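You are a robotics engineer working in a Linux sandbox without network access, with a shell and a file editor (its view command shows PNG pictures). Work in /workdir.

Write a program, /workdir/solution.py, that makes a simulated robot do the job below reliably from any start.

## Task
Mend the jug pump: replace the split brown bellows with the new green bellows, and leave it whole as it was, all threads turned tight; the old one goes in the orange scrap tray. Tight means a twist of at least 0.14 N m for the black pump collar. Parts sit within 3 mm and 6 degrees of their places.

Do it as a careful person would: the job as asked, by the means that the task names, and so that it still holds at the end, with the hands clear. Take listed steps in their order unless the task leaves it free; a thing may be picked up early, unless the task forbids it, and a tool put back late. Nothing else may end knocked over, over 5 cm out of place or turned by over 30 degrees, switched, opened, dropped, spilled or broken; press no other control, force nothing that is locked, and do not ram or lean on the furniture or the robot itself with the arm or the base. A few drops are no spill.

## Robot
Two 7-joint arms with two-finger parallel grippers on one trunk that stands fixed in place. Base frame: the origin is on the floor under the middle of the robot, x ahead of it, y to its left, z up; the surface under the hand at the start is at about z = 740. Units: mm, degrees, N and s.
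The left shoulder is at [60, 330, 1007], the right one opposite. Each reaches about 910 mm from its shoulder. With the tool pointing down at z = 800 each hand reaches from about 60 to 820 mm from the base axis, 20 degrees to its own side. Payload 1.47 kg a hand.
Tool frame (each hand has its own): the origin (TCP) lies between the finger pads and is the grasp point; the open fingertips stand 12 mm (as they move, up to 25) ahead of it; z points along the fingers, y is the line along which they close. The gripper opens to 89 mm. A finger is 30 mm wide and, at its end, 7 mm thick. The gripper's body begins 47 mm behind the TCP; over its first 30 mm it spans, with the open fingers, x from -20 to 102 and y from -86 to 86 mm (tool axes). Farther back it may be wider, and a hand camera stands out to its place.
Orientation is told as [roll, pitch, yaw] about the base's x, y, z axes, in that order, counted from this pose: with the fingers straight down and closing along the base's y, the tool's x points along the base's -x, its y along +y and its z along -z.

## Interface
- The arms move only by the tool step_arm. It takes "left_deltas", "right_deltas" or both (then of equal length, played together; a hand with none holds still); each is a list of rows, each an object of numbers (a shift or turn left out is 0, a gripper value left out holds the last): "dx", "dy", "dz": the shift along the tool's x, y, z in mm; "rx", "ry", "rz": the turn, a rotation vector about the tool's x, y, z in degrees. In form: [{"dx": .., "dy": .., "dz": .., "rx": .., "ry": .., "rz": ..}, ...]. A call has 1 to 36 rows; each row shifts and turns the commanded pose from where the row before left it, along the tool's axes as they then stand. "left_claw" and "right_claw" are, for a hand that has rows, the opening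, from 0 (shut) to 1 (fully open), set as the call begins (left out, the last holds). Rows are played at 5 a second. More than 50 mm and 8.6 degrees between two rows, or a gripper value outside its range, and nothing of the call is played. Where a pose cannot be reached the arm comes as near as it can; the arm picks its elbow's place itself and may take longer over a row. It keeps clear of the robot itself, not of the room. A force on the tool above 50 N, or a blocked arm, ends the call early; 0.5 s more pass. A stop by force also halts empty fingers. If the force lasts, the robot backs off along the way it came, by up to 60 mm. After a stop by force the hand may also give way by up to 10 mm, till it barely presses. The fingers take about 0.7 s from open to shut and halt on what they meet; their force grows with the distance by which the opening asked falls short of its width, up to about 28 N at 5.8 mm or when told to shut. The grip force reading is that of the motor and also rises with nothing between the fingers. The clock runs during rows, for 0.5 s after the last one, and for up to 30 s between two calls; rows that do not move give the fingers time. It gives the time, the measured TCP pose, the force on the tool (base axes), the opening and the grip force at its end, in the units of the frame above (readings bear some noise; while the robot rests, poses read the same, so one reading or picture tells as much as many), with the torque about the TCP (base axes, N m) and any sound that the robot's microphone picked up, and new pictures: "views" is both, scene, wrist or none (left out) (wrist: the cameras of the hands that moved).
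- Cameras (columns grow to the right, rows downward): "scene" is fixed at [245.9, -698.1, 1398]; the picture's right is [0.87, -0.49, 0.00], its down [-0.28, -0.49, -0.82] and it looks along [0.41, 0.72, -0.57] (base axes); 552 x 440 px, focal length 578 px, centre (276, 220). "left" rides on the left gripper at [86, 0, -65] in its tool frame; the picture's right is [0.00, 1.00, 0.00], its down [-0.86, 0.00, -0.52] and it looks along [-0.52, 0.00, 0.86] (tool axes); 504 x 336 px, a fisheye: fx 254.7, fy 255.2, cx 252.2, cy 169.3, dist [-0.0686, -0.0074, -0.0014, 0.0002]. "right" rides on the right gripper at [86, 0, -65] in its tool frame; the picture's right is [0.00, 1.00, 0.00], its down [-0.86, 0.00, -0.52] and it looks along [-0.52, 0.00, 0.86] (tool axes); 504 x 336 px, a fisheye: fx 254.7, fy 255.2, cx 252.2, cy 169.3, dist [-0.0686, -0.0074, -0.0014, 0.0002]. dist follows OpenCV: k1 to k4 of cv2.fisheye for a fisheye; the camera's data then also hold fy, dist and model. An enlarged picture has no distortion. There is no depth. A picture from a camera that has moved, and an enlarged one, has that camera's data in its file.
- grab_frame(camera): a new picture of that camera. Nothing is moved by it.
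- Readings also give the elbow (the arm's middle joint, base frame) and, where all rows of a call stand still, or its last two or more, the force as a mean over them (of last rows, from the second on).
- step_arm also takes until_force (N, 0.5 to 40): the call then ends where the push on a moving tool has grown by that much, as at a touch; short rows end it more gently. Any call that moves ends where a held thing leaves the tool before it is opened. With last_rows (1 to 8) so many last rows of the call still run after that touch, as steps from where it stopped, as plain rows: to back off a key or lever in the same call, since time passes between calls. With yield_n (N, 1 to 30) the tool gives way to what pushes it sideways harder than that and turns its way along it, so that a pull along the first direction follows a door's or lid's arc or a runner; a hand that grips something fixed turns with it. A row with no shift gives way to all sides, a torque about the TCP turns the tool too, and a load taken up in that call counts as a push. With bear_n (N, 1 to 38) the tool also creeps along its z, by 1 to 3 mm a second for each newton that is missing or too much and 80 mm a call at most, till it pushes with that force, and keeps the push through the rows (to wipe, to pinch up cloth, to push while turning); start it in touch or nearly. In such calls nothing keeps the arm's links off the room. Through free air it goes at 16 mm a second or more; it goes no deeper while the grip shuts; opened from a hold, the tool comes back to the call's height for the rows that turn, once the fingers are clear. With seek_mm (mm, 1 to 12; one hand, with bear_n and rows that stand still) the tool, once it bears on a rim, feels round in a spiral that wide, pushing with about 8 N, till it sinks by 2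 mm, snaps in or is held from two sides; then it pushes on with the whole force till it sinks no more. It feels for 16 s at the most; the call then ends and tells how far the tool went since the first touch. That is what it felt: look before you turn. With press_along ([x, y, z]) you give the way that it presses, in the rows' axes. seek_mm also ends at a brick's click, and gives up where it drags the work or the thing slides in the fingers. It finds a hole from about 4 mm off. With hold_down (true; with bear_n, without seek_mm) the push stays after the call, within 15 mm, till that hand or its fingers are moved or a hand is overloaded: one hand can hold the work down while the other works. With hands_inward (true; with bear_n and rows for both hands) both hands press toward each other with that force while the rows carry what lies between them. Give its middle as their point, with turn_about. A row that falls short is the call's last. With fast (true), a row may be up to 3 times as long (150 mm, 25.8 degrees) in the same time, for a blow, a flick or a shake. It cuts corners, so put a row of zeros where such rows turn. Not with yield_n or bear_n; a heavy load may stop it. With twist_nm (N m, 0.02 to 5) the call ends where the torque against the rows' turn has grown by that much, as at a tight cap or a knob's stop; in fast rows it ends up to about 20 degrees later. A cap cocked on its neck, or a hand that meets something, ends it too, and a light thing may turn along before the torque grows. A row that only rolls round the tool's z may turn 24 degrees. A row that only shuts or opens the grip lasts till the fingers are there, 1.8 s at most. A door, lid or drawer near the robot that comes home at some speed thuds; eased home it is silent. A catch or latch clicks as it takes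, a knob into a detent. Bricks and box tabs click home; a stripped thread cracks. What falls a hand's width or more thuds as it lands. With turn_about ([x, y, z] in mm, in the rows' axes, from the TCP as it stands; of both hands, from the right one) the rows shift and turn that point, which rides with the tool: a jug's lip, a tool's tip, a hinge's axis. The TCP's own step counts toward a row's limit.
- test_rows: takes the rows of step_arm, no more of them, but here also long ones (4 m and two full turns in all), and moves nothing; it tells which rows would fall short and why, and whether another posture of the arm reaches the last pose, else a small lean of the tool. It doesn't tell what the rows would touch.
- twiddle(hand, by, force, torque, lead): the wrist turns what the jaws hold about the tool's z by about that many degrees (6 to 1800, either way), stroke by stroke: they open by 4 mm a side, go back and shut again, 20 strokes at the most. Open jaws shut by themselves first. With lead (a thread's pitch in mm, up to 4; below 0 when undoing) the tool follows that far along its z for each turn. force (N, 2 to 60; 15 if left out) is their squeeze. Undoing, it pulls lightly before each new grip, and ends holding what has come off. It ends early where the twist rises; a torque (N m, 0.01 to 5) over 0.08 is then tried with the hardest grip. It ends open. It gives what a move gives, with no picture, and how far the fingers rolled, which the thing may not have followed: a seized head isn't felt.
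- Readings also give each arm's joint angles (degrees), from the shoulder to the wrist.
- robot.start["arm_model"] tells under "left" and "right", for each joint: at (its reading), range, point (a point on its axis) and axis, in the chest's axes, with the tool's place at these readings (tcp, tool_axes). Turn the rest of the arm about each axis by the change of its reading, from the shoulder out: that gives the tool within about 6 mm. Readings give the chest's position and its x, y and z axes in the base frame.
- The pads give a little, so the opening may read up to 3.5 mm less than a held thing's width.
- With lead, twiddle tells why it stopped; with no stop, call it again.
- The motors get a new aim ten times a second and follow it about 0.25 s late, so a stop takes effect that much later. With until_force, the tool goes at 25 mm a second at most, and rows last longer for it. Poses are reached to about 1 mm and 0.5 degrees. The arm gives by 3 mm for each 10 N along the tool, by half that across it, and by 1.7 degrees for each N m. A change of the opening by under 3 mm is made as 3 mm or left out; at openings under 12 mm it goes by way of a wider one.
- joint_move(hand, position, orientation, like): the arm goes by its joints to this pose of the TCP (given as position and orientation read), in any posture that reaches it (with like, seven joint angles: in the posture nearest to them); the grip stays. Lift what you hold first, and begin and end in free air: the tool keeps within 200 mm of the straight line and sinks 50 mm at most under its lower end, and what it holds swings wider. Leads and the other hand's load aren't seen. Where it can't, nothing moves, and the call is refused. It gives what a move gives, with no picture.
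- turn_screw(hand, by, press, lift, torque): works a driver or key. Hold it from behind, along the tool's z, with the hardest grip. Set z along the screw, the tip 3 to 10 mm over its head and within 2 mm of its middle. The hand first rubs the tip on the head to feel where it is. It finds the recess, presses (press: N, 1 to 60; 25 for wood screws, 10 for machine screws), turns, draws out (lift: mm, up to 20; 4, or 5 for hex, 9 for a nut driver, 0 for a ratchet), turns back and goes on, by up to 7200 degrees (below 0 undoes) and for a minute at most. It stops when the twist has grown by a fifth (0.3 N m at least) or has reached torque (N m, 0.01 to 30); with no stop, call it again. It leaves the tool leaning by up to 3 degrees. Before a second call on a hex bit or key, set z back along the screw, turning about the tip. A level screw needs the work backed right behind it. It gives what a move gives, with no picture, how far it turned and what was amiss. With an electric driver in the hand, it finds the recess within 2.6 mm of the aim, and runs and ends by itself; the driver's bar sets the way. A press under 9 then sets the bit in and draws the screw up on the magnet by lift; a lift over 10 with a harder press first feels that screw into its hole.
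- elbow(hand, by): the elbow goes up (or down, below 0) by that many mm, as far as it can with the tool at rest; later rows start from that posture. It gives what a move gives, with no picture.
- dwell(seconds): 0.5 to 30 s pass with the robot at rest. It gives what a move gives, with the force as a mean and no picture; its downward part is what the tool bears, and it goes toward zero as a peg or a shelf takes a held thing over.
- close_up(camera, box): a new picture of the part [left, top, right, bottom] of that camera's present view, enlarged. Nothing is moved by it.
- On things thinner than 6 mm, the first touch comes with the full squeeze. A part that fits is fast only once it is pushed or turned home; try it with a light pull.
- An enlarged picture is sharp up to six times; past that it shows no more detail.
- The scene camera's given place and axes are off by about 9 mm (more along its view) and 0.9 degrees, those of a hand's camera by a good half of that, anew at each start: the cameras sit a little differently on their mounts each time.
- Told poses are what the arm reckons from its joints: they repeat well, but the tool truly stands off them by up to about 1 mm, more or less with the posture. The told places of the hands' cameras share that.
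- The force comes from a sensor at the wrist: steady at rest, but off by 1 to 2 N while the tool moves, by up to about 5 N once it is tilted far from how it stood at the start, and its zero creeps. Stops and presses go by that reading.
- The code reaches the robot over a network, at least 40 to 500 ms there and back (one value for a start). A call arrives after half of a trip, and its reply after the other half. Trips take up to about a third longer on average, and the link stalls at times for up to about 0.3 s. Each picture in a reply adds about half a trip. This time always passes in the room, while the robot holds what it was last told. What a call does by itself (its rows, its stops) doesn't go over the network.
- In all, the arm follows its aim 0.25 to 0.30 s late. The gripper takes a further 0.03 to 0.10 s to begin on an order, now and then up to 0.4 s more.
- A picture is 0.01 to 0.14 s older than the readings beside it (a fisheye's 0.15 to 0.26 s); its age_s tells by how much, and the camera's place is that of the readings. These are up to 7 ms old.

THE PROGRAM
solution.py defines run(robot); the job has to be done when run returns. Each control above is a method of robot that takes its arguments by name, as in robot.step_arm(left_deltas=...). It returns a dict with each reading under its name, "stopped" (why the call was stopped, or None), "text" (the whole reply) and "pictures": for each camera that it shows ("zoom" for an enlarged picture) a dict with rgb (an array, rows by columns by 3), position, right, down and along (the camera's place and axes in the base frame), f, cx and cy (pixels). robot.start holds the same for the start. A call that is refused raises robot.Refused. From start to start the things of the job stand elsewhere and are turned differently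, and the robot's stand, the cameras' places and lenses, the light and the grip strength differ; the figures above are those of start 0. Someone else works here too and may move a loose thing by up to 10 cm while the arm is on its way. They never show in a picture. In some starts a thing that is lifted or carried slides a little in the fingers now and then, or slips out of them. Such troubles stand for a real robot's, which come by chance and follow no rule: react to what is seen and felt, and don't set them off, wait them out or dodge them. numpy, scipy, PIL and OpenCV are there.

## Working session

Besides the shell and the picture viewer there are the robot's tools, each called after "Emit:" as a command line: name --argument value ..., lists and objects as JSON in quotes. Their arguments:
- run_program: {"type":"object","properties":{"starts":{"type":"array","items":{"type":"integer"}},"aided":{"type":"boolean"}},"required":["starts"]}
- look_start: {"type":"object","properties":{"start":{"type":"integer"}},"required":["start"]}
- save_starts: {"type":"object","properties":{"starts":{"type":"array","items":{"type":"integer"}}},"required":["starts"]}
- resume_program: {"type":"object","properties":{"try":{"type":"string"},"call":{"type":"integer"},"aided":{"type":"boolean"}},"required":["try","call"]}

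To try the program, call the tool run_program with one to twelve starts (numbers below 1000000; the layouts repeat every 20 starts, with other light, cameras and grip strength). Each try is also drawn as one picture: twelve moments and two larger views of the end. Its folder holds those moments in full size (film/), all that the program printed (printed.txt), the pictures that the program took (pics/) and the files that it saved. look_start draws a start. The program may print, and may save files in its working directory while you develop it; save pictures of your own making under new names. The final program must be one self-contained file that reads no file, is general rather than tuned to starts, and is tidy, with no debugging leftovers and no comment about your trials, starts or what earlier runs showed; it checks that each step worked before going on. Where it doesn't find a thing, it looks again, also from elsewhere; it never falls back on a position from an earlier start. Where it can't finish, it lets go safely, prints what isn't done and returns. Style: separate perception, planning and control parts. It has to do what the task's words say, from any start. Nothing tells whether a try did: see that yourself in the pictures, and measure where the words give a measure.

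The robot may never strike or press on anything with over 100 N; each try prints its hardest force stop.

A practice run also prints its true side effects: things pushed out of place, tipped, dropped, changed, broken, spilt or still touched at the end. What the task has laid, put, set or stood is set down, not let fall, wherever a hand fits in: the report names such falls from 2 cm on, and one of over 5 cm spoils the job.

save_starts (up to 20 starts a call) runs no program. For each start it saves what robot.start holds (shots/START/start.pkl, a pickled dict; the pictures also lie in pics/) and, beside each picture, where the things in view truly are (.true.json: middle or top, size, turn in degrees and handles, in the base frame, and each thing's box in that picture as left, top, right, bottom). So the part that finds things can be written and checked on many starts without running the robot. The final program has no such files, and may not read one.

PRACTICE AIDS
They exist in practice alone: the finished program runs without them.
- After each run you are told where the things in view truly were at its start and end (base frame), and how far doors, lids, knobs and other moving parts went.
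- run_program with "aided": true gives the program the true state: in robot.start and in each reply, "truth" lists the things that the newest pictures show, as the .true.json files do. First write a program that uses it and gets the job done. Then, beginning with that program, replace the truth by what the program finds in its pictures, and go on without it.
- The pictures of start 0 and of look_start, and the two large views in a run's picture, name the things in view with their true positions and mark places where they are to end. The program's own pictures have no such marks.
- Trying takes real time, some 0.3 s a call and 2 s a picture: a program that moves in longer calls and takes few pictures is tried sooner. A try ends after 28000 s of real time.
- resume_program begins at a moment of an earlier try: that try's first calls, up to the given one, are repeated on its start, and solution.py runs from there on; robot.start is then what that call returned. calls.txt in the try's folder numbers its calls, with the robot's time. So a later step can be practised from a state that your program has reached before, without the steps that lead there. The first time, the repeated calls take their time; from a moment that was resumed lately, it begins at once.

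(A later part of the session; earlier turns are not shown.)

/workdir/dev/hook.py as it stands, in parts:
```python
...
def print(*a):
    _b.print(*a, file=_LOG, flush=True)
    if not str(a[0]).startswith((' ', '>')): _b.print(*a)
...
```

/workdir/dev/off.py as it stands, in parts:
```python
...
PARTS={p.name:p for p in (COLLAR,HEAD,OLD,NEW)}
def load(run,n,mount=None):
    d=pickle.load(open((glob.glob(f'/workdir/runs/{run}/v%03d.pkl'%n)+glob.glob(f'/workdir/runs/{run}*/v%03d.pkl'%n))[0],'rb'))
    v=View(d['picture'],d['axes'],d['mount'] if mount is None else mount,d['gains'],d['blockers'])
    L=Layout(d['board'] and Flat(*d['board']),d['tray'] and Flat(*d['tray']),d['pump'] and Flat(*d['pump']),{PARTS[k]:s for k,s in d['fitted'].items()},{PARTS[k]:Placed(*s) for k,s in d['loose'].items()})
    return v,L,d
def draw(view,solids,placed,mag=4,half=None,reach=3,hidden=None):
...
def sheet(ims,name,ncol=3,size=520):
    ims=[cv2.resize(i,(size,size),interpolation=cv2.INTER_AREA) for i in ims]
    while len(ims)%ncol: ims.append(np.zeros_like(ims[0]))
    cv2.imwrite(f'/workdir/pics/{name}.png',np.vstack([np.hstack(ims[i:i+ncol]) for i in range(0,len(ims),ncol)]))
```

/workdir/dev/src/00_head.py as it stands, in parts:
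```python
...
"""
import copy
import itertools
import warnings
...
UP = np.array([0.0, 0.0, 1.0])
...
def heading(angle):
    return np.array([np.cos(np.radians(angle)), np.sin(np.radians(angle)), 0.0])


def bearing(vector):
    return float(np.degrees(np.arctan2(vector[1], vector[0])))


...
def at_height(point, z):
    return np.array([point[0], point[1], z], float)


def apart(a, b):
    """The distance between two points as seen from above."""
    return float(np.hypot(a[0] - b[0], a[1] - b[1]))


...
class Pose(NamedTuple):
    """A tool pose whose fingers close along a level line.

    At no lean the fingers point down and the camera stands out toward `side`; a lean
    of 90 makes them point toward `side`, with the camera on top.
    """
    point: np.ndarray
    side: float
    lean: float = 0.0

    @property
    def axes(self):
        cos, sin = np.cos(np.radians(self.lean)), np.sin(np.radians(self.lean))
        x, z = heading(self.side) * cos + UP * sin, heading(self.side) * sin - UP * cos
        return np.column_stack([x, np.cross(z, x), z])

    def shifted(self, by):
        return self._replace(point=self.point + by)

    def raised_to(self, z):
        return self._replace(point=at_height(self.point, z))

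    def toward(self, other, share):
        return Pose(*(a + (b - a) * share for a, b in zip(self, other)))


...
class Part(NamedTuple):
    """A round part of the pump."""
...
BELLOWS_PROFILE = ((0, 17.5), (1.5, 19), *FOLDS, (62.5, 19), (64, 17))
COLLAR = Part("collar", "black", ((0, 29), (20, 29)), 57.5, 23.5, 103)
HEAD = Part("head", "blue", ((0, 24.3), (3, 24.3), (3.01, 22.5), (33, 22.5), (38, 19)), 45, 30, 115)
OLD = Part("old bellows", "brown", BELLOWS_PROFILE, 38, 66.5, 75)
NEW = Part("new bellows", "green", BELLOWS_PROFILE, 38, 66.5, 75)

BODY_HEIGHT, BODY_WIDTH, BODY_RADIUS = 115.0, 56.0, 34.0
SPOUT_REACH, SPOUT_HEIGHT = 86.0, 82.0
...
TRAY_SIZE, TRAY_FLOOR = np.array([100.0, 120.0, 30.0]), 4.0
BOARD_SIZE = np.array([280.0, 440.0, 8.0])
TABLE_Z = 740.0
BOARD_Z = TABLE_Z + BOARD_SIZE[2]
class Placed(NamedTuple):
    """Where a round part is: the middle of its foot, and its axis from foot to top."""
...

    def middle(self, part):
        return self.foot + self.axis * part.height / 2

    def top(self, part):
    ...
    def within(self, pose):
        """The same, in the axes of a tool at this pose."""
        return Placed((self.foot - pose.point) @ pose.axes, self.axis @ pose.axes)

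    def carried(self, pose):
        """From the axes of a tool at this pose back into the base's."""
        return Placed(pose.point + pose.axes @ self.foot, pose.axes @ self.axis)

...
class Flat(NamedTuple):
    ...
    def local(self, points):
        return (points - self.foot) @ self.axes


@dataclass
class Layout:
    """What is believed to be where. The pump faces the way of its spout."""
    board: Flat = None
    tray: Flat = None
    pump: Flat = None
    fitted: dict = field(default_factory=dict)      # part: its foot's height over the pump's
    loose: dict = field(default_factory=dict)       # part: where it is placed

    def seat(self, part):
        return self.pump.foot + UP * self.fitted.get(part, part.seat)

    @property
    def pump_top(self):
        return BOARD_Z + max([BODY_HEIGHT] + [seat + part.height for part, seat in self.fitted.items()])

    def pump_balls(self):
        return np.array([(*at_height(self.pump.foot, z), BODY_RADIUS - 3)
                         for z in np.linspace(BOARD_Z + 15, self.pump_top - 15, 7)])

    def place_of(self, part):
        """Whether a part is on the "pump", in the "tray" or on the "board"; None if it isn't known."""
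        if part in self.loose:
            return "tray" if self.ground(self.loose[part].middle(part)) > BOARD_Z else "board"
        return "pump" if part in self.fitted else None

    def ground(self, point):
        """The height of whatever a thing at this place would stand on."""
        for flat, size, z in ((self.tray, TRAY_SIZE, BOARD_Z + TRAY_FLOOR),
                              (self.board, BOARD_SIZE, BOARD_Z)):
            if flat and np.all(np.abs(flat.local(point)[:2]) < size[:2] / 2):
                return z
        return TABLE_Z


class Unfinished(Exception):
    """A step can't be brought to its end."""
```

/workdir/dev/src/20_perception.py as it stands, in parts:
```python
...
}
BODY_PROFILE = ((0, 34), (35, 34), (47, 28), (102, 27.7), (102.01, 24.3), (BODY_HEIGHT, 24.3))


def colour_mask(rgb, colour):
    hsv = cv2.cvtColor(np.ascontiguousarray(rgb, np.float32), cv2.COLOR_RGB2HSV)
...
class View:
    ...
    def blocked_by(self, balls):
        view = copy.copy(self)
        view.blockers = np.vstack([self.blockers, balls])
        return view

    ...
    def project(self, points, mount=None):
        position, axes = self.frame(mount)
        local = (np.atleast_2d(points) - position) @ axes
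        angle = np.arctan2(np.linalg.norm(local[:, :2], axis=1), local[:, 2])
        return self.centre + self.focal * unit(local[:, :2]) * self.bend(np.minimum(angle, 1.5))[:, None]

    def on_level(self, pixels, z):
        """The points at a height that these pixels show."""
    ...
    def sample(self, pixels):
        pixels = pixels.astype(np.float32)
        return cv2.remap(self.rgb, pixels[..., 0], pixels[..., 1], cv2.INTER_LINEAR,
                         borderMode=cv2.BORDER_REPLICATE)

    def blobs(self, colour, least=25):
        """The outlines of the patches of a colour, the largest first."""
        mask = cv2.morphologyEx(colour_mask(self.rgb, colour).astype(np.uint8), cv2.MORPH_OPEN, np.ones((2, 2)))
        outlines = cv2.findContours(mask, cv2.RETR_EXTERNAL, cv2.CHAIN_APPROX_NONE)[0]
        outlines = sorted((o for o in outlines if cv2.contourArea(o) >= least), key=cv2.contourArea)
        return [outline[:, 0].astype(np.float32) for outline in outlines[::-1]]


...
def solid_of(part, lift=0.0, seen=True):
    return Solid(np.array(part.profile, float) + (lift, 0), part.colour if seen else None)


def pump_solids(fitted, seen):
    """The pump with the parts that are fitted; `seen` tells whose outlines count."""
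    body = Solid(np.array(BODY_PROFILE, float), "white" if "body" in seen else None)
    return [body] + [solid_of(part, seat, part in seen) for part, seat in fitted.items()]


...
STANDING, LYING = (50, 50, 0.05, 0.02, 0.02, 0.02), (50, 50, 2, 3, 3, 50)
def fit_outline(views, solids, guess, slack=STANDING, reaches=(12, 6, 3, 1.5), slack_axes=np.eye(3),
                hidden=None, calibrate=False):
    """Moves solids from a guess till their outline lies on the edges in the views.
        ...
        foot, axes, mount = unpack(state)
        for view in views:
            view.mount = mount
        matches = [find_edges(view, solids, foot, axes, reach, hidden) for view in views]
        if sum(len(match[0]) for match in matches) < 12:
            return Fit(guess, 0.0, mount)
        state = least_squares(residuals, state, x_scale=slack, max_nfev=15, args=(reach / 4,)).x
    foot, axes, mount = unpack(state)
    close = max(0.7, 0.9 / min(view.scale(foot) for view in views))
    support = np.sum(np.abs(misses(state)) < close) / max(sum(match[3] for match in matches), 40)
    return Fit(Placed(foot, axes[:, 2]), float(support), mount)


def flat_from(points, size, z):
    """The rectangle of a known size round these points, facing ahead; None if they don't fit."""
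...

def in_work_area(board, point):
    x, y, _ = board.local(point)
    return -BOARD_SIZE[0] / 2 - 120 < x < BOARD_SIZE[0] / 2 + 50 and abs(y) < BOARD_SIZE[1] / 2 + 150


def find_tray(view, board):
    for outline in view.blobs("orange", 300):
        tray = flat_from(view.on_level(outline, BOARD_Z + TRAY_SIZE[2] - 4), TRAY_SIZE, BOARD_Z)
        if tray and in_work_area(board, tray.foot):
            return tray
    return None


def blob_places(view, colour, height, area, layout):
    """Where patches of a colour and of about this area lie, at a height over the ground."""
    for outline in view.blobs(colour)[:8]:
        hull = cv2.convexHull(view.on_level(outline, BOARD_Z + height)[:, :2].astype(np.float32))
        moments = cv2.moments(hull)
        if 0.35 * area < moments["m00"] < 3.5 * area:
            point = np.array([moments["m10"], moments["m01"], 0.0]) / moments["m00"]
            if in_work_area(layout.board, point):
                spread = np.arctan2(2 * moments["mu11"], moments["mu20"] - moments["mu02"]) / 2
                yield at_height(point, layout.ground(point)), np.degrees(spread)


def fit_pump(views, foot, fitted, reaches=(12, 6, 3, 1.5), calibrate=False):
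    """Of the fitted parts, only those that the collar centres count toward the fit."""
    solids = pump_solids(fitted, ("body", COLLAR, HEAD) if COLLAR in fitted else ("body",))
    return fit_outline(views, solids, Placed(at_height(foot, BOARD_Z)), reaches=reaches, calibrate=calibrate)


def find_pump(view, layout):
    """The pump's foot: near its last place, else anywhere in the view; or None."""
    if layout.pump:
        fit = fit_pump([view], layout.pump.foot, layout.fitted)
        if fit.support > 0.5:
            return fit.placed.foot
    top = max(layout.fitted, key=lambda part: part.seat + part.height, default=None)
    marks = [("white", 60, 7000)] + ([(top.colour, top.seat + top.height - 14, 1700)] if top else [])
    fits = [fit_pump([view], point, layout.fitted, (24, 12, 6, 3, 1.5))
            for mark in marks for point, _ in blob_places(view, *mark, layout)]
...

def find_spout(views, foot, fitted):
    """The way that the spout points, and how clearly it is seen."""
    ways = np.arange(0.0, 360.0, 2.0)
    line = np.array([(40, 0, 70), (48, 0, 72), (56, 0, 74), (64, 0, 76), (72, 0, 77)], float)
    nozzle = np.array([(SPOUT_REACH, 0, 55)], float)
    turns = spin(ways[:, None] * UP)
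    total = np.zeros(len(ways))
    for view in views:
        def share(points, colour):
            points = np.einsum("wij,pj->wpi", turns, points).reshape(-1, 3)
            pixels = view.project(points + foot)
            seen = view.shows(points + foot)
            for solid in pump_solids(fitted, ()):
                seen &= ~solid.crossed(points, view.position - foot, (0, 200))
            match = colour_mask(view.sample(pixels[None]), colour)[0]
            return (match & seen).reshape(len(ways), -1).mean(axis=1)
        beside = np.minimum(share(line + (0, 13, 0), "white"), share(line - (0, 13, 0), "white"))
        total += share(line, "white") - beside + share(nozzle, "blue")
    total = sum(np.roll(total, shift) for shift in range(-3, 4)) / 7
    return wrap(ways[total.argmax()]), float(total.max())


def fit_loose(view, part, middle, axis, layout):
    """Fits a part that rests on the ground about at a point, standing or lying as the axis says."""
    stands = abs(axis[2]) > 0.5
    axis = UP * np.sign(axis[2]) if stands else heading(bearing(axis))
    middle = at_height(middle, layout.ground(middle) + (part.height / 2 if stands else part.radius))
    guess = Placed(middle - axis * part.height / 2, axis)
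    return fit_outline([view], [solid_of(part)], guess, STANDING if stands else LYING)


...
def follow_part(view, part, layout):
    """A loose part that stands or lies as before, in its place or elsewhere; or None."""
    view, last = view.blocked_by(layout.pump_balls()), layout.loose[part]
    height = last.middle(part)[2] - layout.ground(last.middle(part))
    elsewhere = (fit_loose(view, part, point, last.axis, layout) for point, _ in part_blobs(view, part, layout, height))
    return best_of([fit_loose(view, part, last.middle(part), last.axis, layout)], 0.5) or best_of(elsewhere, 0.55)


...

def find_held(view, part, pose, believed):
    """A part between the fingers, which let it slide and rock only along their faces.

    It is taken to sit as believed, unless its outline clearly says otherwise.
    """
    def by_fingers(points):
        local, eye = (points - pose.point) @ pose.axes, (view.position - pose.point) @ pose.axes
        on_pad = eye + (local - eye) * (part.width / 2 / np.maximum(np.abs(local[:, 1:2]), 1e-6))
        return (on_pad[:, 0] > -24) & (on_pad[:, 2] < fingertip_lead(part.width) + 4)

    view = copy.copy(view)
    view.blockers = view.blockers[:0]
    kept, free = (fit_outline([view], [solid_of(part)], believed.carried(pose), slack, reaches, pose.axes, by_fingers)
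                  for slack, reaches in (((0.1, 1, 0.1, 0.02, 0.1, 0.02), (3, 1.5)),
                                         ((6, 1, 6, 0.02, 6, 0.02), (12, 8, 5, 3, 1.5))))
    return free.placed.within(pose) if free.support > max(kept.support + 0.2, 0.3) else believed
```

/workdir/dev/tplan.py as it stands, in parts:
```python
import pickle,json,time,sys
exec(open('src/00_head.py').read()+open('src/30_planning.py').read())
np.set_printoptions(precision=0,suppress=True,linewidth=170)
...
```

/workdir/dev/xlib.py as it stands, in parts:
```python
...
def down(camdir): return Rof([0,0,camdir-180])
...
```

View /workdir/pics/held.png

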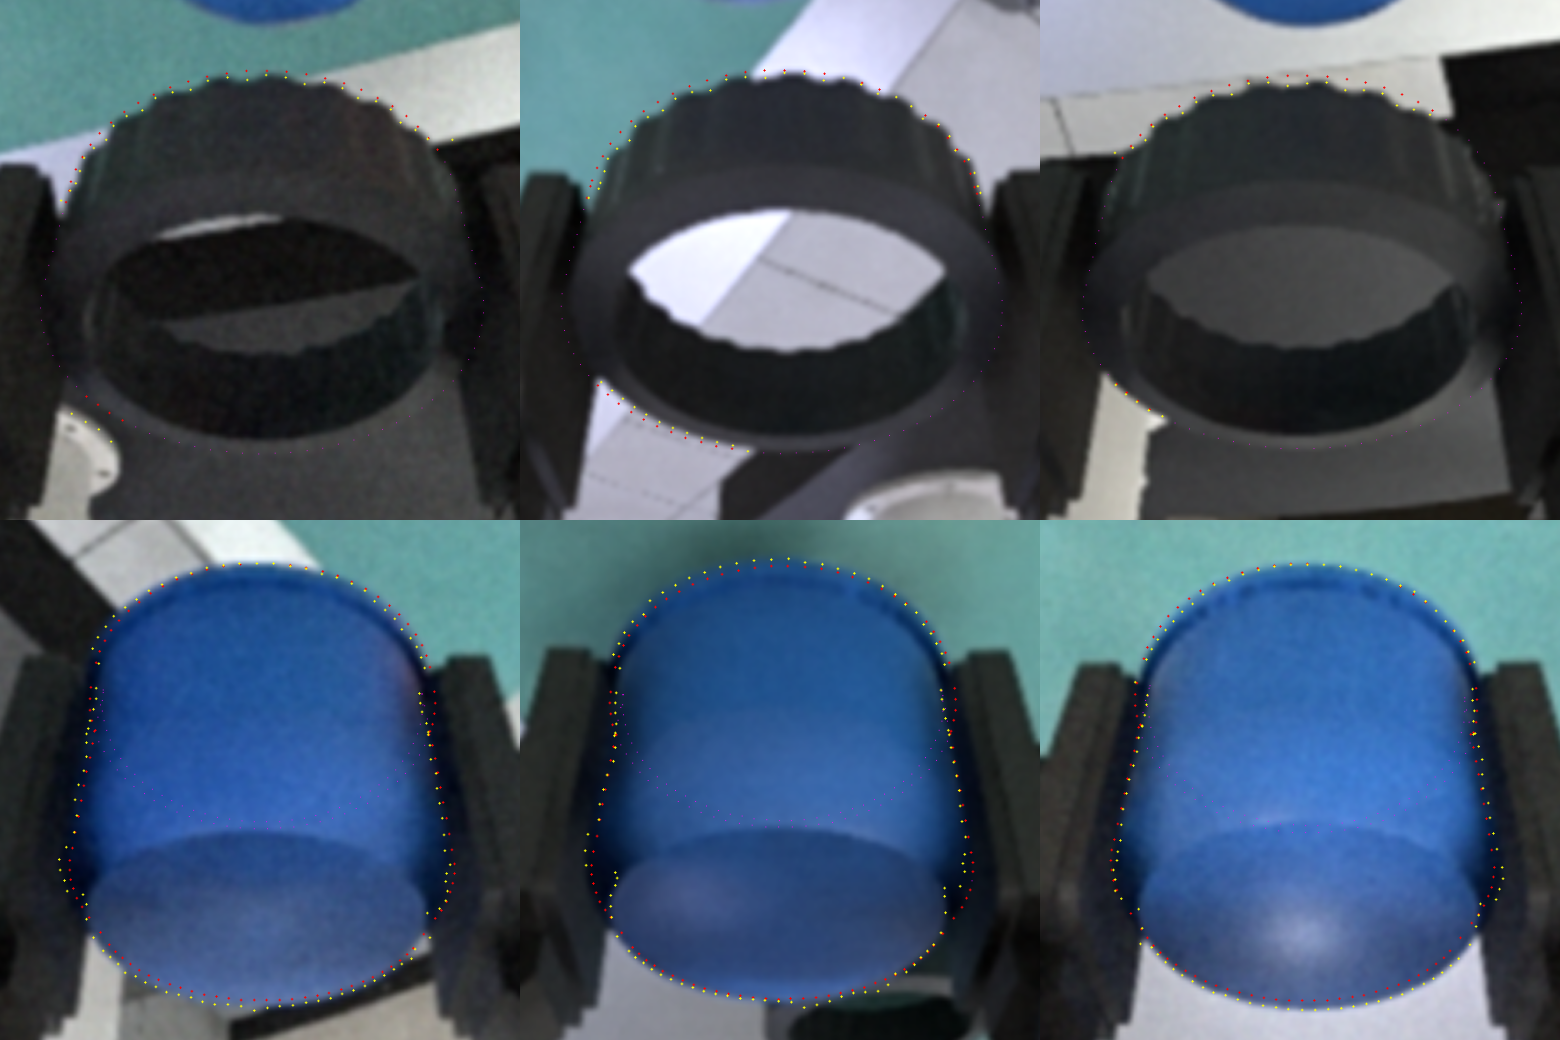

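```bash
cd /workdir/dev; cat > jumps.py <<'E'
# usage: jumps.py run  -> moves of loose things between views, and slides of held ones
exec(open('/workdir/dev/off.py').read())
import os,re
K={'black pump collar':'collar','blue pump head':'head','new green bellows':'new bellows','split brown bellows':'old bellows'}
for dr in sorted(glob.glob(f'/workdir/runs/{sys.argv[1]}_start*'),key=lambda s:int(s.split('start')[-1])):
    last={}; carried=set(); out=[]
    for f in sorted(glob.glob(dr+'/v*.pkl')):
        d=pickle.load(open(f,'rb')); n=int(f[-7:-4])
        if d['part']: carried.add(d['part'])
        for k,t in d['truth'].items():
            c=np.array(t['centre'],float); nm=K.get(k,k)
            if nm==d['part']:
                pose=Pose(*d['pose']); part=PARTS[nm]; loc=(c-pose.point)@pose.axes
                if abs(pose.lean)<6 and (abs(loc[2]-(part.grip-part.height/2))>2.5 or abs(loc[0])>3 or t['tilt']>3): out.append(f'v{n} {nm} in hand {loc} tilt {t["tilt"]}')
                last.pop(k,None); continue
            if k in last and np.linalg.norm(c-last[k][1])>9: out.append(f'v{last[k][0]}-{n} {nm} {last[k][1]}->{c} tilt {t["tilt"]}')
            last[k]=(n,c)
    print(os.path.basename(dr),'; '.join(out))
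E
python3 jumps.py 017
```

```text
017_start0 v24-25 head [ 450. -167.  768.]->[ 527. -120.  768.] tilt 0
017_start1 
017_start3 
017_start4 v14 collar in hand [-0.3  0.4  8.8] tilt 0; v22-23 new bellows [518. 280. 759.]->[591. 304. 759.] tilt 90
017_start5 
017_start6 
017_start7 
017_start8 
017_start9 v23 new bellows in hand [ 0.4  0.1 38.5] tilt 1
017_start10 
017_start11 
017_start12 
```

```bash
cd /workdir/runs; grep -B7 -A4 'look 14 ' 017_start4/log.txt | cut -c1-220; grep -B4 -A3 'look 23 ' 017_start9/log.txt | cut -c1-220;  grep -B2 -A4 'look 25 ' 017_start0/log.txt | cut -c1-220; grep -h '   turn' 017_start4/log.txt | cut -c1-100
```

```text
   turn 20.0 seat 106.00 z 105.6 Tz -0.02 Fz 0.4 False holder z 812.6
   turn 20.0 seat 106.75 z 106.9 Tz 0.00 Fz 0.0 False holder z 812.7
   turn 20.0 seat 107.50 z 107.4 Tz -0.02 Fz -2.2 False holder z 812.6
   turn 20.0 seat 108.25 z 108.0 Tz -0.01 Fz 0.2 False holder z 812.6
   turn 20.0 seat 109.00 z 108.5 Tz 0.00 Fz 0.1 False holder z 812.4
   turn 20.0 seat 109.75 z 109.9 Tz -0.01 Fz -0.2 False holder z 812.6
> put left board c105 t 186.7
  look 14 c109 l [563.8 148.4 796.8] 61/0 HELD col [-0.2 -0.6 19.4] tilt 1.0 err [-0.1 -0.9 0.6] true tilt 0 new [1.4 0.3 1.8] 90 0.4s
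   c113 l [563.9 148.9 769.8] F [-0.3 0.4 0.4] Tz 0.01 w 56.8 stopped in row 4 (left hand): TOUCH | 
  look 15 c117 l [563.9 148.8 827.8] 60/-1 col [-0.3 0.4 -0.0] 0 new [-1.6 1.6 -1.1] 91 0.3s
> take head board c127 t 222.0
  look 16 c129 l [473.0 67.0 952.4] -33/0 pump [-0.6 -0.4] col [-1.3 -0.5 -0.0] 0 new [-2.0 1.6 -0.4] 92 0.2s
  look 21 c169 r [441.2 -285.4 875.9] 27/0 pump [-0.4 1.5] col [1.0 1.4 -0.0] 0 hea [1.4 1.1 -1.0] 0 old [-0.0 1.5 -0.0] 0 0.2s
> take new bellows pump c169 t 281.8
  look 22 c171 r [420.0 44.1 874.6] 46/0 pump [-2.8 -1.4] hea [-2.4 0.9 -1.0] 0 new [-0.9 0.8 -0.0] 0 0.5s
> put right pump c177 t 294.1
  look 23 c181 r [295.5 -173.2 953.5] 34/0 pump [-0.5 0.1] hea [0.1 -0.2 -1.0] 0 HELD new [0.4 -0.3 69.1] tilt 1.4 err [1.0 -0.4 -1.4] true tilt 1 old [-0.8 0.0 -0.0] 0 0.3s
   c185 r [330.0 -150.8 893.7] F [0.0 -0.1 0.6] Tz 0.0 w 37.1 stopped in row 18 (right hand): TOUCH | 
  look 24 c189 r [329.5 -152.1 947.1] 34/2 pump [-0.6 0.5] hea [0.0 0.6 -1.0] 0 old [-0.7 0.4 -0.0] 0 0.2s
> take head pump c189 t 312.4
  look 24 c193 r [583.3 -61.2 947.0] 47/1 pump [0.9 2.0] col [-0.9 0.8 -0.0] 0 hea [-0.0 2.3 -1.0] 0 old [0.5 0.7 -0.0] 0 0.3s
> take head pump c193 t 321.2
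  look 25 c195 r [450.7 -165.5 838.0] 23/0 col [0.4 0.4 -0.0] 0 hea [1.1 0.5 -1.0] 0 old [1.6 0.2 0.0] 0 0.2s
  look 26 c199 r [528.1 -119.4 838.2] 84/0 pump [0.4 2.4] col [-0.7 -0.4 -0.0] 0 hea [0.2 1.1 -1.0] 0 0.2s
> put right pump c205 t 338.7
  look 27 c209 r [580.9 -101.1 941.1] 88/0 pump [-0.0 1.9] HELD hea [-0.2 0.0 29.3] tilt 0.4 err [1.7 -0.2 1.2] true tilt 0 old [0.2 0.6 0.0] 0 0.2s
   c213 r [583.9 -61.2 892.4] F [0.2 -0.3 0.2] Tz 0.01 w 44.9 stopped in row 14 (right hand): TOUCH | 
   turn 20.0 seat 103.75 z 104.3 Tz 0.01 Fz -0.7 False holder z 812.7
   turn 20.0 seat 104.50 z 105.1 Tz -0.01 Fz 0.5 False holder z 812.4
   turn 20.0 seat 105.25 z 104.7 Tz -0.03 Fz 0.6 False holder z 812.5
   turn 20.0 seat 106.00 z 105.6 Tz -0.02 Fz 0.4 False holder z 812.6
   turn 20.0 seat 106.75 z 106.9 Tz 0.00 Fz 0.0 False holder z 812.7
   turn 20.0 seat 107.50 z 107.4 Tz -0.02 Fz -2.2 False holder z 812.6
   turn 20.0 seat 108.25 z 108.0 Tz -0.01 Fz 0.2 False holder z 812.6
   turn 20.0 seat 109.00 z 108.5 Tz 0.00 Fz 0.1 False holder z 812.4
   turn 20.0 seat 109.75 z 109.9 Tz -0.01 Fz -0.2 False holder z 812.6
```

```bash
cd /workdir/dev; cat > /tmp/a.py <<'E'
exec(open('/workdir/dev/off.py').read())
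ims=[]
def full(v):
    im=np.ascontiguousarray(np.clip(v.rgb*255*1.2,0,255).astype('u1')[...,::-1]); return cv2.copyMakeBorder(im,84,84,0,0,cv2.BORDER_CONSTANT)
for s,n in ((6,32),(10,12)):
    v,L,d=load(f'017_start{s}',n)
    fit=fit_pump([v],L.pump.foot,L.fitted); print(fit.support,fit.placed.foot-L.pump.foot)
    ims.append(draw(v,pump_solids(L.fitted,('body',COLLAR,HEAD)),fit.placed,mag=3))
v,L,d=load('017_start1',15); ims.append(full(v))
v,L,d=load('017_start5',22); ims.append(full(v)); p=follow_part(v,COLLAR,L); print(p); ims.append(draw(v.blocked_by(L.pump_balls()),[solid_of(COLLAR)],p,half=70))
v,L,d=load('017_start6',31); ims.append(full(v))
sheet(ims,'fp')
E
python3 /tmp/a.py; python3 - <<'E'
import json,numpy as np
for s in range(20):
    T={}
    for c in ['scene','left','right']:
        for t in json.load(open(f'/workdir/shots/{s}/pics/000_{c}.true.json'))['things']: T[t['name']]=t
    if s==0: print([(k,{a:b for a,b in t.items() if a not in('name','box')}) for k,t in T.items() if 'leaf' in k or 'card' in k or 'table' in k or 'sheet' in k], list(T))
E
```

```text
0.3803418803418803 [-0.4  0.2  0. ]
0.3924050632911392 [-0.3 -1.1  0. ]
None
[] ['white pump body', 'new green bellows', 'blue pump head', 'black pump collar', 'orange scrap tray', 'teal drying board']Traceback (most recent call last):
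  File "/tmp/a.py", line 10, in <module>
    v,L,d=load('017_start5',22); ims.append(full(v)); p=follow_part(v,COLLAR,L); print(p); ims.append(draw(v.blocked_by(L.pump_balls()),[solid_of(COLLAR)],p,half=70))
                                                                                                      ~~~~^^^^^^^^^^^^^^^^^^^^^^^^^^^^^^^^^^^^^^^^^^^^^^^^^^^^^^^^^^^
  File "<string>", line 13, in draw
AttributeError: 'NoneType' object has no attribute 'axis'
```

View /workdir/pics/fp.png

```text
The path /workdir/pics/fp.png does not exist. Please provide a valid path.
```

```bash
cd /workdir/dev; sed -i "s/p=follow_part(v,COLLAR,L); print(p)/L.pump=Flat(find_pump(v,L),L.pump.facing); print(L.loose[COLLAR]); p=follow_part(v,COLLAR,L) or Placed(np.array([358,-24,748.])); print(p)/" /tmp/a.py; python3 /tmp/a.py
```

```text
0.3803418803418803 [-0.4  0.2  0. ]
0.3924050632911392 [-0.3 -1.1  0. ]
Placed(foot=array([ 299. , -170.3,  748. ]), axis=array([-0.,  0.,  1.]))
Placed(foot=array([357.9, -23.1, 748. ]), axis=array([0., 0., 1.]))
```

View /workdir/pics/fp.png

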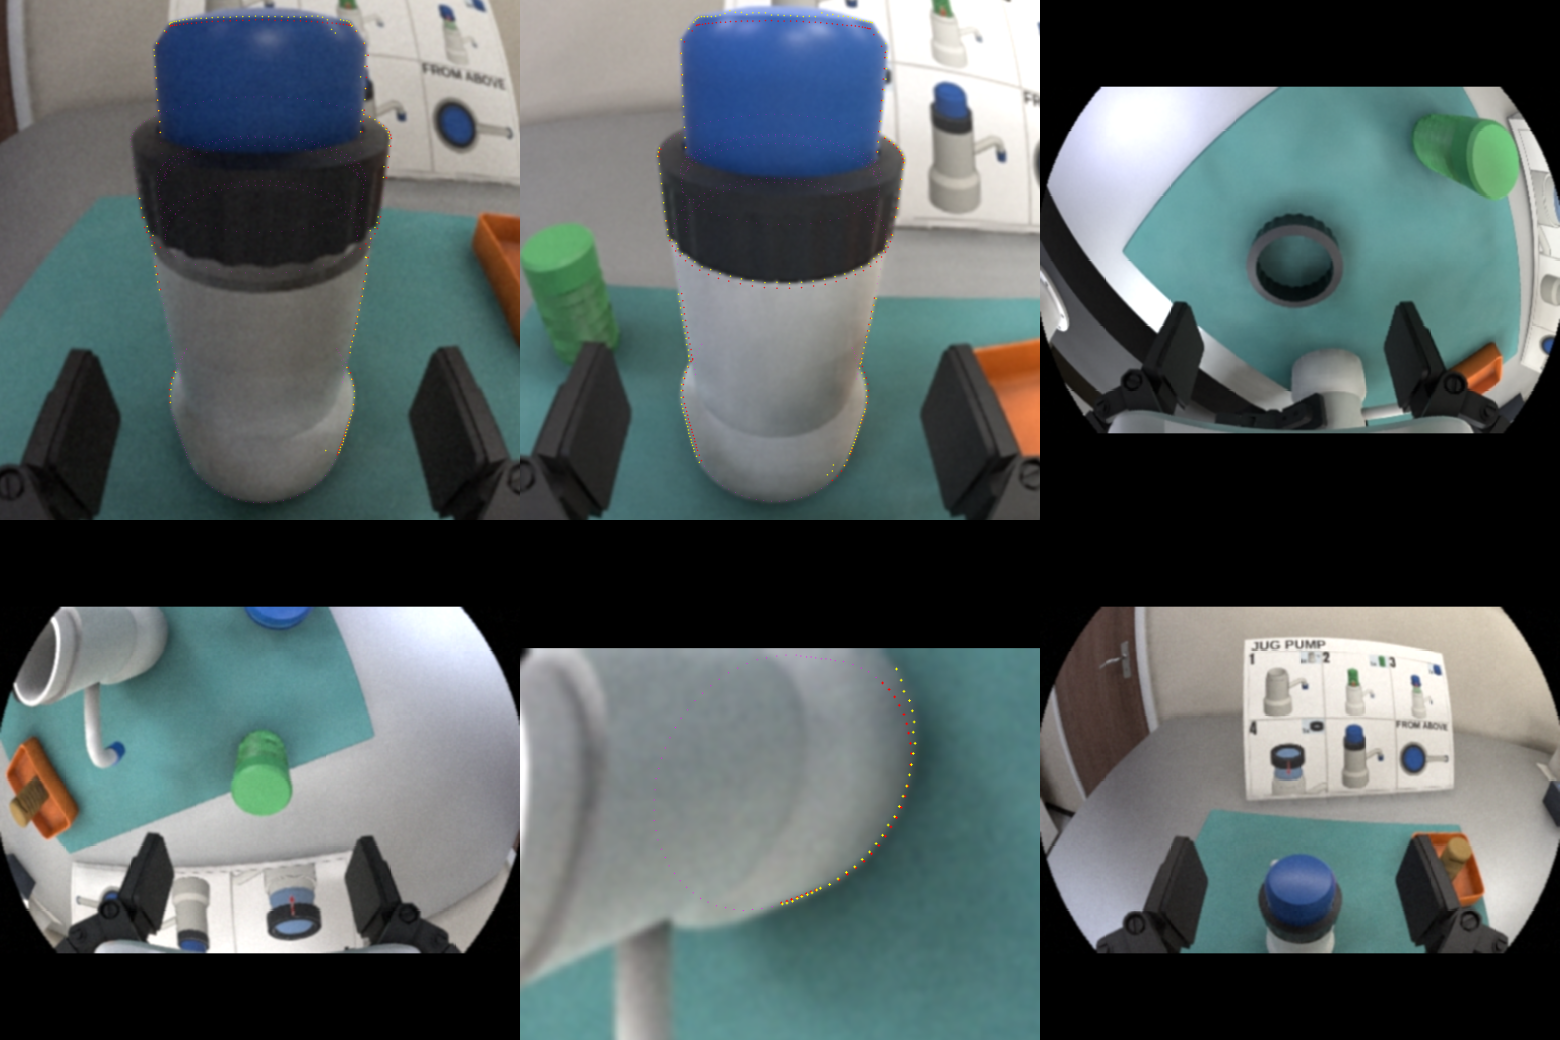

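```bash
cd /workdir/dev; python3 - <<'E'
import json,numpy as np
out=[]
for s in range(20):
    T={}
    for c in ['scene','left','right']:
        for t in json.load(open(f'/workdir/shots/{s}/pics/000_{c}.true.json'))['things']: T[t['name']]=t
    t=T['new green bellows']; out.append((s,t['centre'][2],t['tilt']))
print(out)
E
cat > /tmp/a.py <<'E'
src=open('/workdir/dev/off.py').read()
exec(src)
import inspect,re
code=open('/workdir/dev/src/20_perception.py').read()
exec(code.replace('close = max(0.7,','close = max(CL,'))
rows=[]
for s in (0,3,5,6,7,8,9,10,11,12):
    for f in sorted(glob.glob(f'/workdir/runs/017_start{s}/v*.pkl'))[10:]:
        n=int(f[-7:-4]); v,L,d=load(f'017_start{s}',n)
        kind='low' if d['pose'][2]>80 and d['pose'][0][2]<850 else 'mid' if d['pose'][2]>80 else 'over' if apart(d['pose'][0],L.pump.foot)<50 else None
        if not kind: continue
        r=[]
        for CL in (0.7,1.1): r.append(fit_pump([v],L.pump.foot,L.fitted).support)
        rows.append((kind,'pump',*r,0,0))
        top=max(L.fitted,key=lambda p:p.seat+p.height+(50 if p is COLLAR else 0),default=None)
        for part in ([COLLAR,HEAD] if top is COLLAR else [top] if top else []):
            foot=fit_pump([v],L.pump.foot,L.fitted).placed.foot
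            r=[]
            for CL in (0.7,1.1):
                fit=fit_outline([v],pump_solids(L.fitted,(part,)),Placed(foot),(1,1,6,.02,.02,.02) if part is COLLAR else (3,3,.1,.02,.02,.02),(6,3,1.5)); r.append(fit.support)
            rows.append((kind,part.name+('+c' if top is COLLAR else ''),*r,fit.placed.foot[2]-748,apart(fit.placed.foot,foot)))
for key in sorted({r[:2] for r in rows}):
    a=np.array([r[2:] for r in rows if r[:2]==key]); print(key,len(a),'sup.7 %.2f %.2f  sup1.1 %.2f %.2f  dz %.1f..%.1f xy %.1f'%(a[:,0].min(),np.median(a[:,0]),a[:,1].min(),np.median(a[:,1]),a[:,2].min(),a[:,2].max(),a[:,3].max()))
E
python3 /tmp/a.py
```

```text
[(0, 780.0, 0), (1, 780.0, 0), (2, 780.0, 0), (3, 780.0, 0), (4, 759.0, 90), (5, 780.0, 0), (6, 780.0, 0), (7, 780.0, 0), (8, 780.0, 0), (9, 780.0, 0), (10, 780.0, 0), (11, 780.0, 0), (12, 780.0, 0), (13, 780.0, 0), (14, 780.0, 0), (15, 780.0, 0), (16, 780.0, 0), (17, 780.0, 0), (18, 780.0, 0), (19, 780.0, 0)]
('low', 'collar+c') 21 sup.7 0.32 0.67  sup1.1 0.37 0.75  dz -5.4..1.3 xy 1.3
('low', 'head+c') 21 sup.7 0.31 0.61  sup1.1 0.40 0.76  dz -0.1..0.2 xy 1.6
('low', 'pump') 21 sup.7 0.38 0.61  sup1.1 0.49 0.70  dz 0.0..0.0 xy 0.0
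('mid', 'collar+c') 21 sup.7 0.63 0.81  sup1.1 0.63 0.81  dz -1.8..0.7 xy 0.6
('mid', 'head+c') 21 sup.7 0.82 0.88  sup1.1 0.82 0.88  dz -0.0..0.0 xy 0.6
('mid', 'pump') 21 sup.7 0.70 0.78  sup1.1 0.70 0.79  dz 0.0..0.0 xy 0.0
('over', 'collar+c') 28 sup.7 0.46 0.65  sup1.1 0.52 0.67  dz -1.6..2.2 xy 0.6
('over', 'head') 33 sup.7 0.86 0.97  sup1.1 0.87 0.98  dz -0.0..0.1 xy 2.5
('over', 'head+c') 28 sup.7 0.73 0.92  sup1.1 0.77 0.92  dz 0.0..0.0 xy 0.9
('over', 'new bellows') 20 sup.7 0.48 0.62  sup1.1 0.55 0.65  dz 0.0..0.0 xy 2.0
('over', 'old bellows') 10 sup.7 0.64 0.70  sup1.1 0.66 0.70  dz 0.0..0.0 xy 1.9
('over', 'pump') 101 sup.7 0.64 0.85  sup1.1 0.66 0.85  dz 0.0..0.0 xy 0.0
```

```bash
cd /workdir/dev; cp -r src src_017; python3 - <<'E'
import re
def sub(path, old, new, count=1):
    s=open(path).read()
    assert s.count(old)>=1, (path, old[:60])
    if count==1: assert s.count(old)==1, (path, 'many', old[:60])
    open(path,'w').write(s.replace(old,new))
H='src/00_head.py'
sub(H,'import copy\n','import contextlib\nimport copy\n')
sub(H,'COLLAR = Part("collar", "black", ((0, 29), (20, 29)), 57.5, 23.5, 103)','COLLAR = Part("collar", "black", ((0, 28.7), (20, 28.7)), 57.5, 23.5, 103)')
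sub(H,'NEW = Part("new bellows", "green", BELLOWS_PROFILE, 38, 66.5, 75)\n','NEW = Part("new bellows", "green", BELLOWS_PROFILE, 38, 66.5, 75)\nPARTS = (COLLAR, HEAD, OLD, NEW)     # as they sit on the pump, from the outside in\n')
sub(H,'''    def middle(self, part):
        return self.foot + self.axis * part.height / 2
''','''    @property
    def lies(self):
        return abs(self.tilt - 90) < 45

    def middle(self, part):
        return self.foot + self.axis * part.height / 2
''')
s=open(H).read()
a=s.index('@dataclass'); 
s=s[:a]+'''@dataclass
class Layout:
    """What is believed to be where. The pump faces the way of its spout."""
    board: Flat = None
    tray: Flat = None
    pump: Flat = None
    fitted: dict = field(default_factory=dict)      # part: its foot's height over the pump's
    loose: dict = field(default_factory=dict)       # part: where it is placed
    tight: bool = False                             # whether the collar has been screwed on again

    def seat(self, part):
        return self.pump.foot + UP * self.fitted.get(part, part.seat)

    @property
    def outermost(self):
        """The part that has to come off the pump first, if any is on it."""
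        return next((part for part in PARTS if part in self.fitted), None)

    @property
    def pump_top(self):
        tops = [seat + part.height for part, seat in self.fitted.items()]
        return self.pump.foot[2] + max([BODY_HEIGHT, *tops])

    def pump_balls(self):
        return np.array([(*at_height(self.pump.foot, z), BODY_RADIUS - 3)
                         for z in np.linspace(self.pump.foot[2] + 15, self.pump_top - 15, 7)])

    def forget(self, part):
        self.fitted.pop(part, None)
        self.loose.pop(part, None)

    def place_of(self, part):
        """Whether a part is on the "pump", in the "tray" or on the "board"; None if it isn't known."""
        if part in self.loose:
            return "tray" if self.ground(self.loose[part].middle(part)) > BOARD_Z else "board"
        return "pump" if part in self.fitted else None

    def ground(self, point):
        """The height of whatever a thing at this place would stand on."""
        for flat, size, z in ((self.tray, TRAY_SIZE, BOARD_Z + TRAY_FLOOR),
                              (self.board, BOARD_SIZE, BOARD_Z)):
            if flat and np.all(np.abs(flat.local(point)[:2]) < size[:2] / 2):
                return z
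        return TABLE_Z

    def on_ground(self, point):
        return at_height(point, self.ground(point))


class Setback(Exception):
    """Something went otherwise than planned, and the step has to be begun anew."""


class Unfinished(Exception):
    """The job can't be brought to its end."""

'''
open(H,'w').write(s)

P='src/20_perception.py'
sub(P,'close = max(0.7, 0.9','close = max(1.1, 0.9')
s=open(P).read()
a=s.index('def in_work_area'); b=s.index('def find_spout')
s=s[:a]+'''def in_work_area(board, point):
    x, y, _ = board.local(point)
    return -BOARD_SIZE[0] / 2 - 120 < x < BOARD_SIZE[0] / 2 + 100 and abs(y) < BOARD_SIZE[1] / 2 + 200


def find_tray(view, board):
    for outline in view.blobs("orange", 300):
        tray = flat_from(view.on_level(outline, BOARD_Z + TRAY_SIZE[2] - 4), TRAY_SIZE, BOARD_Z)
        if tray and in_work_area(board, tray.foot):
            return tray
    return None


def blob_places(view, colour, height, area, board):
    """Where patches of a colour and of about this area lie at a height, and their long ways."""
    for outline in view.blobs(colour)[:8]:
        hull = cv2.convexHull(view.on_level(outline, BOARD_Z + height)[:, :2].astype(np.float32))
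        moments = cv2.moments(hull)
        if 0.35 * area < moments["m00"] < 3.5 * area:
            point = np.array([moments["m10"], moments["m01"], 0.0]) / moments["m00"]
            if in_work_area(board, point):
                yield point, np.degrees(np.arctan2(2 * moments["mu11"], moments["mu20"] - moments["mu02"]) / 2)


def best_of(fits, least):
    best = max(fits, key=lambda fit: fit.support, default=None)
    return best.placed if best and best.support > least else None


def fit_pump(views, foot, fitted, reaches=(12, 6, 3, 1.5), calibrate=False):
    """Of the fitted parts, only those that the collar centres count toward the fit."""
    solids = pump_solids(fitted, ("body", COLLAR, HEAD) if COLLAR in fitted else ("body",))
    return fit_outline(views, solids, Placed(foot), reaches=reaches, calibrate=calibrate)


def find_pump(view, layout):
    """The pump's foot: at or near its last place, or anywhere if it has none yet; or None."""
    last, top = layout.pump and layout.pump.foot, layout.outermost
    fits = [] if last is None else [fit_pump([view], layout.on_ground(last), layout.fitted)]
    if not best_of(fits, 0.6):
        marks = [("white", 60, 7000)] + ([(top.colour, top.seat + top.height - 14, 1700)] if top else [])
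        fits += [fit_pump([view], layout.on_ground(point), layout.fitted, (24, 12, 6, 3, 1.5))
                 for mark in marks for point, _ in blob_places(view, *mark, layout.board)]
    placed = best_of((fit for fit in fits if in_work_area(layout.board, fit.placed.foot)
                      and (last is None or apart(fit.placed.foot, last) < STRAY)), 0.42)
    return placed and layout.on_ground(placed.foot)


def find_fitted(view, part, layout):
    """A part on the pump, or None if it isn't seen there. The collar's height is measured too."""
    solids = pump_solids({part: part.seat, **layout.fitted}, (part,))
    slack = (1, 1, 6) if part is COLLAR else (3, 3, 0.02)
    fit = fit_outline([view], solids, Placed(layout.pump.foot), (*slack, 0.02, 0.02, 0.02), (6, 3, 1.5))
    if fit.support < 0.36 or apart(fit.placed.foot, layout.pump.foot) > 7:
        return None
    return Placed(fit.placed.foot + layout.seat(part) - layout.pump.foot)


'''+s[b:]
a=s.index('def fit_loose'); b=s.index('def find_held')
s=s[:a]+'''def fit_loose(view, part, point, axis, layout):
    """Fits a part that rests on the ground about at a point, on end or lying as the axis says."""
    on_end = abs(axis[2]) > 0.5
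    axis = UP * np.sign(axis[2]) if on_end else heading(bearing(axis))
    middle = layout.on_ground(point) + UP * (part.height / 2 if on_end else part.radius)
    guess = Placed(middle - axis * part.height / 2, axis)
    fit = fit_outline([view], [solid_of(part)], guess, STANDING if on_end else LYING)
    middle = fit.placed.middle(part)
    possible = in_work_area(layout.board, middle) and apart(middle, layout.pump.foot) > BODY_RADIUS + 8
    return fit if possible else fit._replace(support=0.0)


def part_blobs(view, part, layout, height):
    return blob_places(view, part.colour, height, 2 * part.radius * max(part.height, 40), layout.board)


def follow_part(view, part, layout):
    """A loose part that stands or lies as before, at or near its last place; or None."""
    view, axis, last = view.blocked_by(layout.pump_balls()), layout.loose[part].axis, layout.loose[part].middle(part)
    fits = [fit_loose(view, part, last, axis, layout)]
    if not best_of(fits, 0.6):
        fits += [doubted(fit_loose(view, part, point, axis, layout))
                 for point, _ in part_blobs(view, part, layout, last[2] - BOARD_Z) if apart(point, last) < STRAY]
    return best_of(fits, 0.5)


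def doubted(fit):
    return fit._replace(support=fit.support - 0.1)


def find_part(view, part, layout):
    """A loose part anywhere in a view, whichever way it stands or lies; or None."""
    view = view.blocked_by(layout.pump_balls())
    points = [point for point, _ in part_blobs(view, part, layout, part.height / 2)]
    fits = [fit_loose(view, part, point, UP, layout) for point in points]
    if not best_of(fits, 0.88):
        fits += [doubted(fit_loose(view, part, point, -UP, layout)) for point in points if part is HEAD]
        fits += [doubted(fit_loose(view, part, point, heading(way), layout))
                 for point, spread in part_blobs(view, part, layout, part.radius)
                 for way in spread + np.arange(0, 360, 45)]
    placed = best_of(fits, 0.45)
    if part is COLLAR and placed and placed.stands and lip_is_down(view, placed.foot):
        return Placed(placed.foot + UP * part.height, -UP)
    return placed


def lip_is_down(view, foot):
    """Whether a collar shows its lip at the foot of its bore, and so is upside down."""
    def blackness(side, height):
        points = [foot + heading(side + turn) * COLLAR_LIP + UP * height for turn in range(-40, 41, 5)]
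        return colour_mask(view.sample(view.project(points)[None]), "black").mean()

    near = bearing(view.position - foot)
    return blackness(near + 180, 1) > blackness(near, COLLAR.height - 1) + 0.4


'''+s[b:]
a=s.index('    kept, free = (fit_outline')
s=s[:a]+'''    kept, free = (fit_outline([view], [solid_of(part)], believed.carried(pose), slack, reaches, pose.axes, by_fingers)
                  for slack, reaches in (((0.3, 1, 0.3, 0.02, 0.3, 0.02), (3, 1.5)),
                                         ((4, 1, 8, 0.02, 5, 0.02), (12, 8, 5, 3, 1.5))))
    if free.support < max(kept.support + 0.25, 0.3):
        return believed
    found = free.placed.within(pose)
    return found._replace(foot=found.foot * (1, 0, 1))
'''
s=s.replace('''(BODY_HEIGHT, 24.3))
''','''(BODY_HEIGHT, 24.3))
COLLAR_LIP = 24.7   # the radius at the middle of the lip in the collar's bore
STRAY = 135.0       # how far from its last place a thing is looked for in passing
''')
open(P,'w').write(s)
E
grep -n "COLLAR_LIP\|STRAY" src/20_perception.py | head
```

```text
16:COLLAR_LIP = 24.7   # the radius at the middle of the lip in the collar's bore
17:STRAY = 135.0       # how far from its last place a thing is looked for in passing
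320:                      and (last is None or apart(fit.placed.foot, last) < STRAY)), 0.42)
378:                 for point, _ in part_blobs(view, part, layout, last[2] - BOARD_Z) if apart(point, last) < STRAY]
405:        points = [foot + heading(side + turn) * COLLAR_LIP + UP * height for turn in range(-40, 41, 5)]
```

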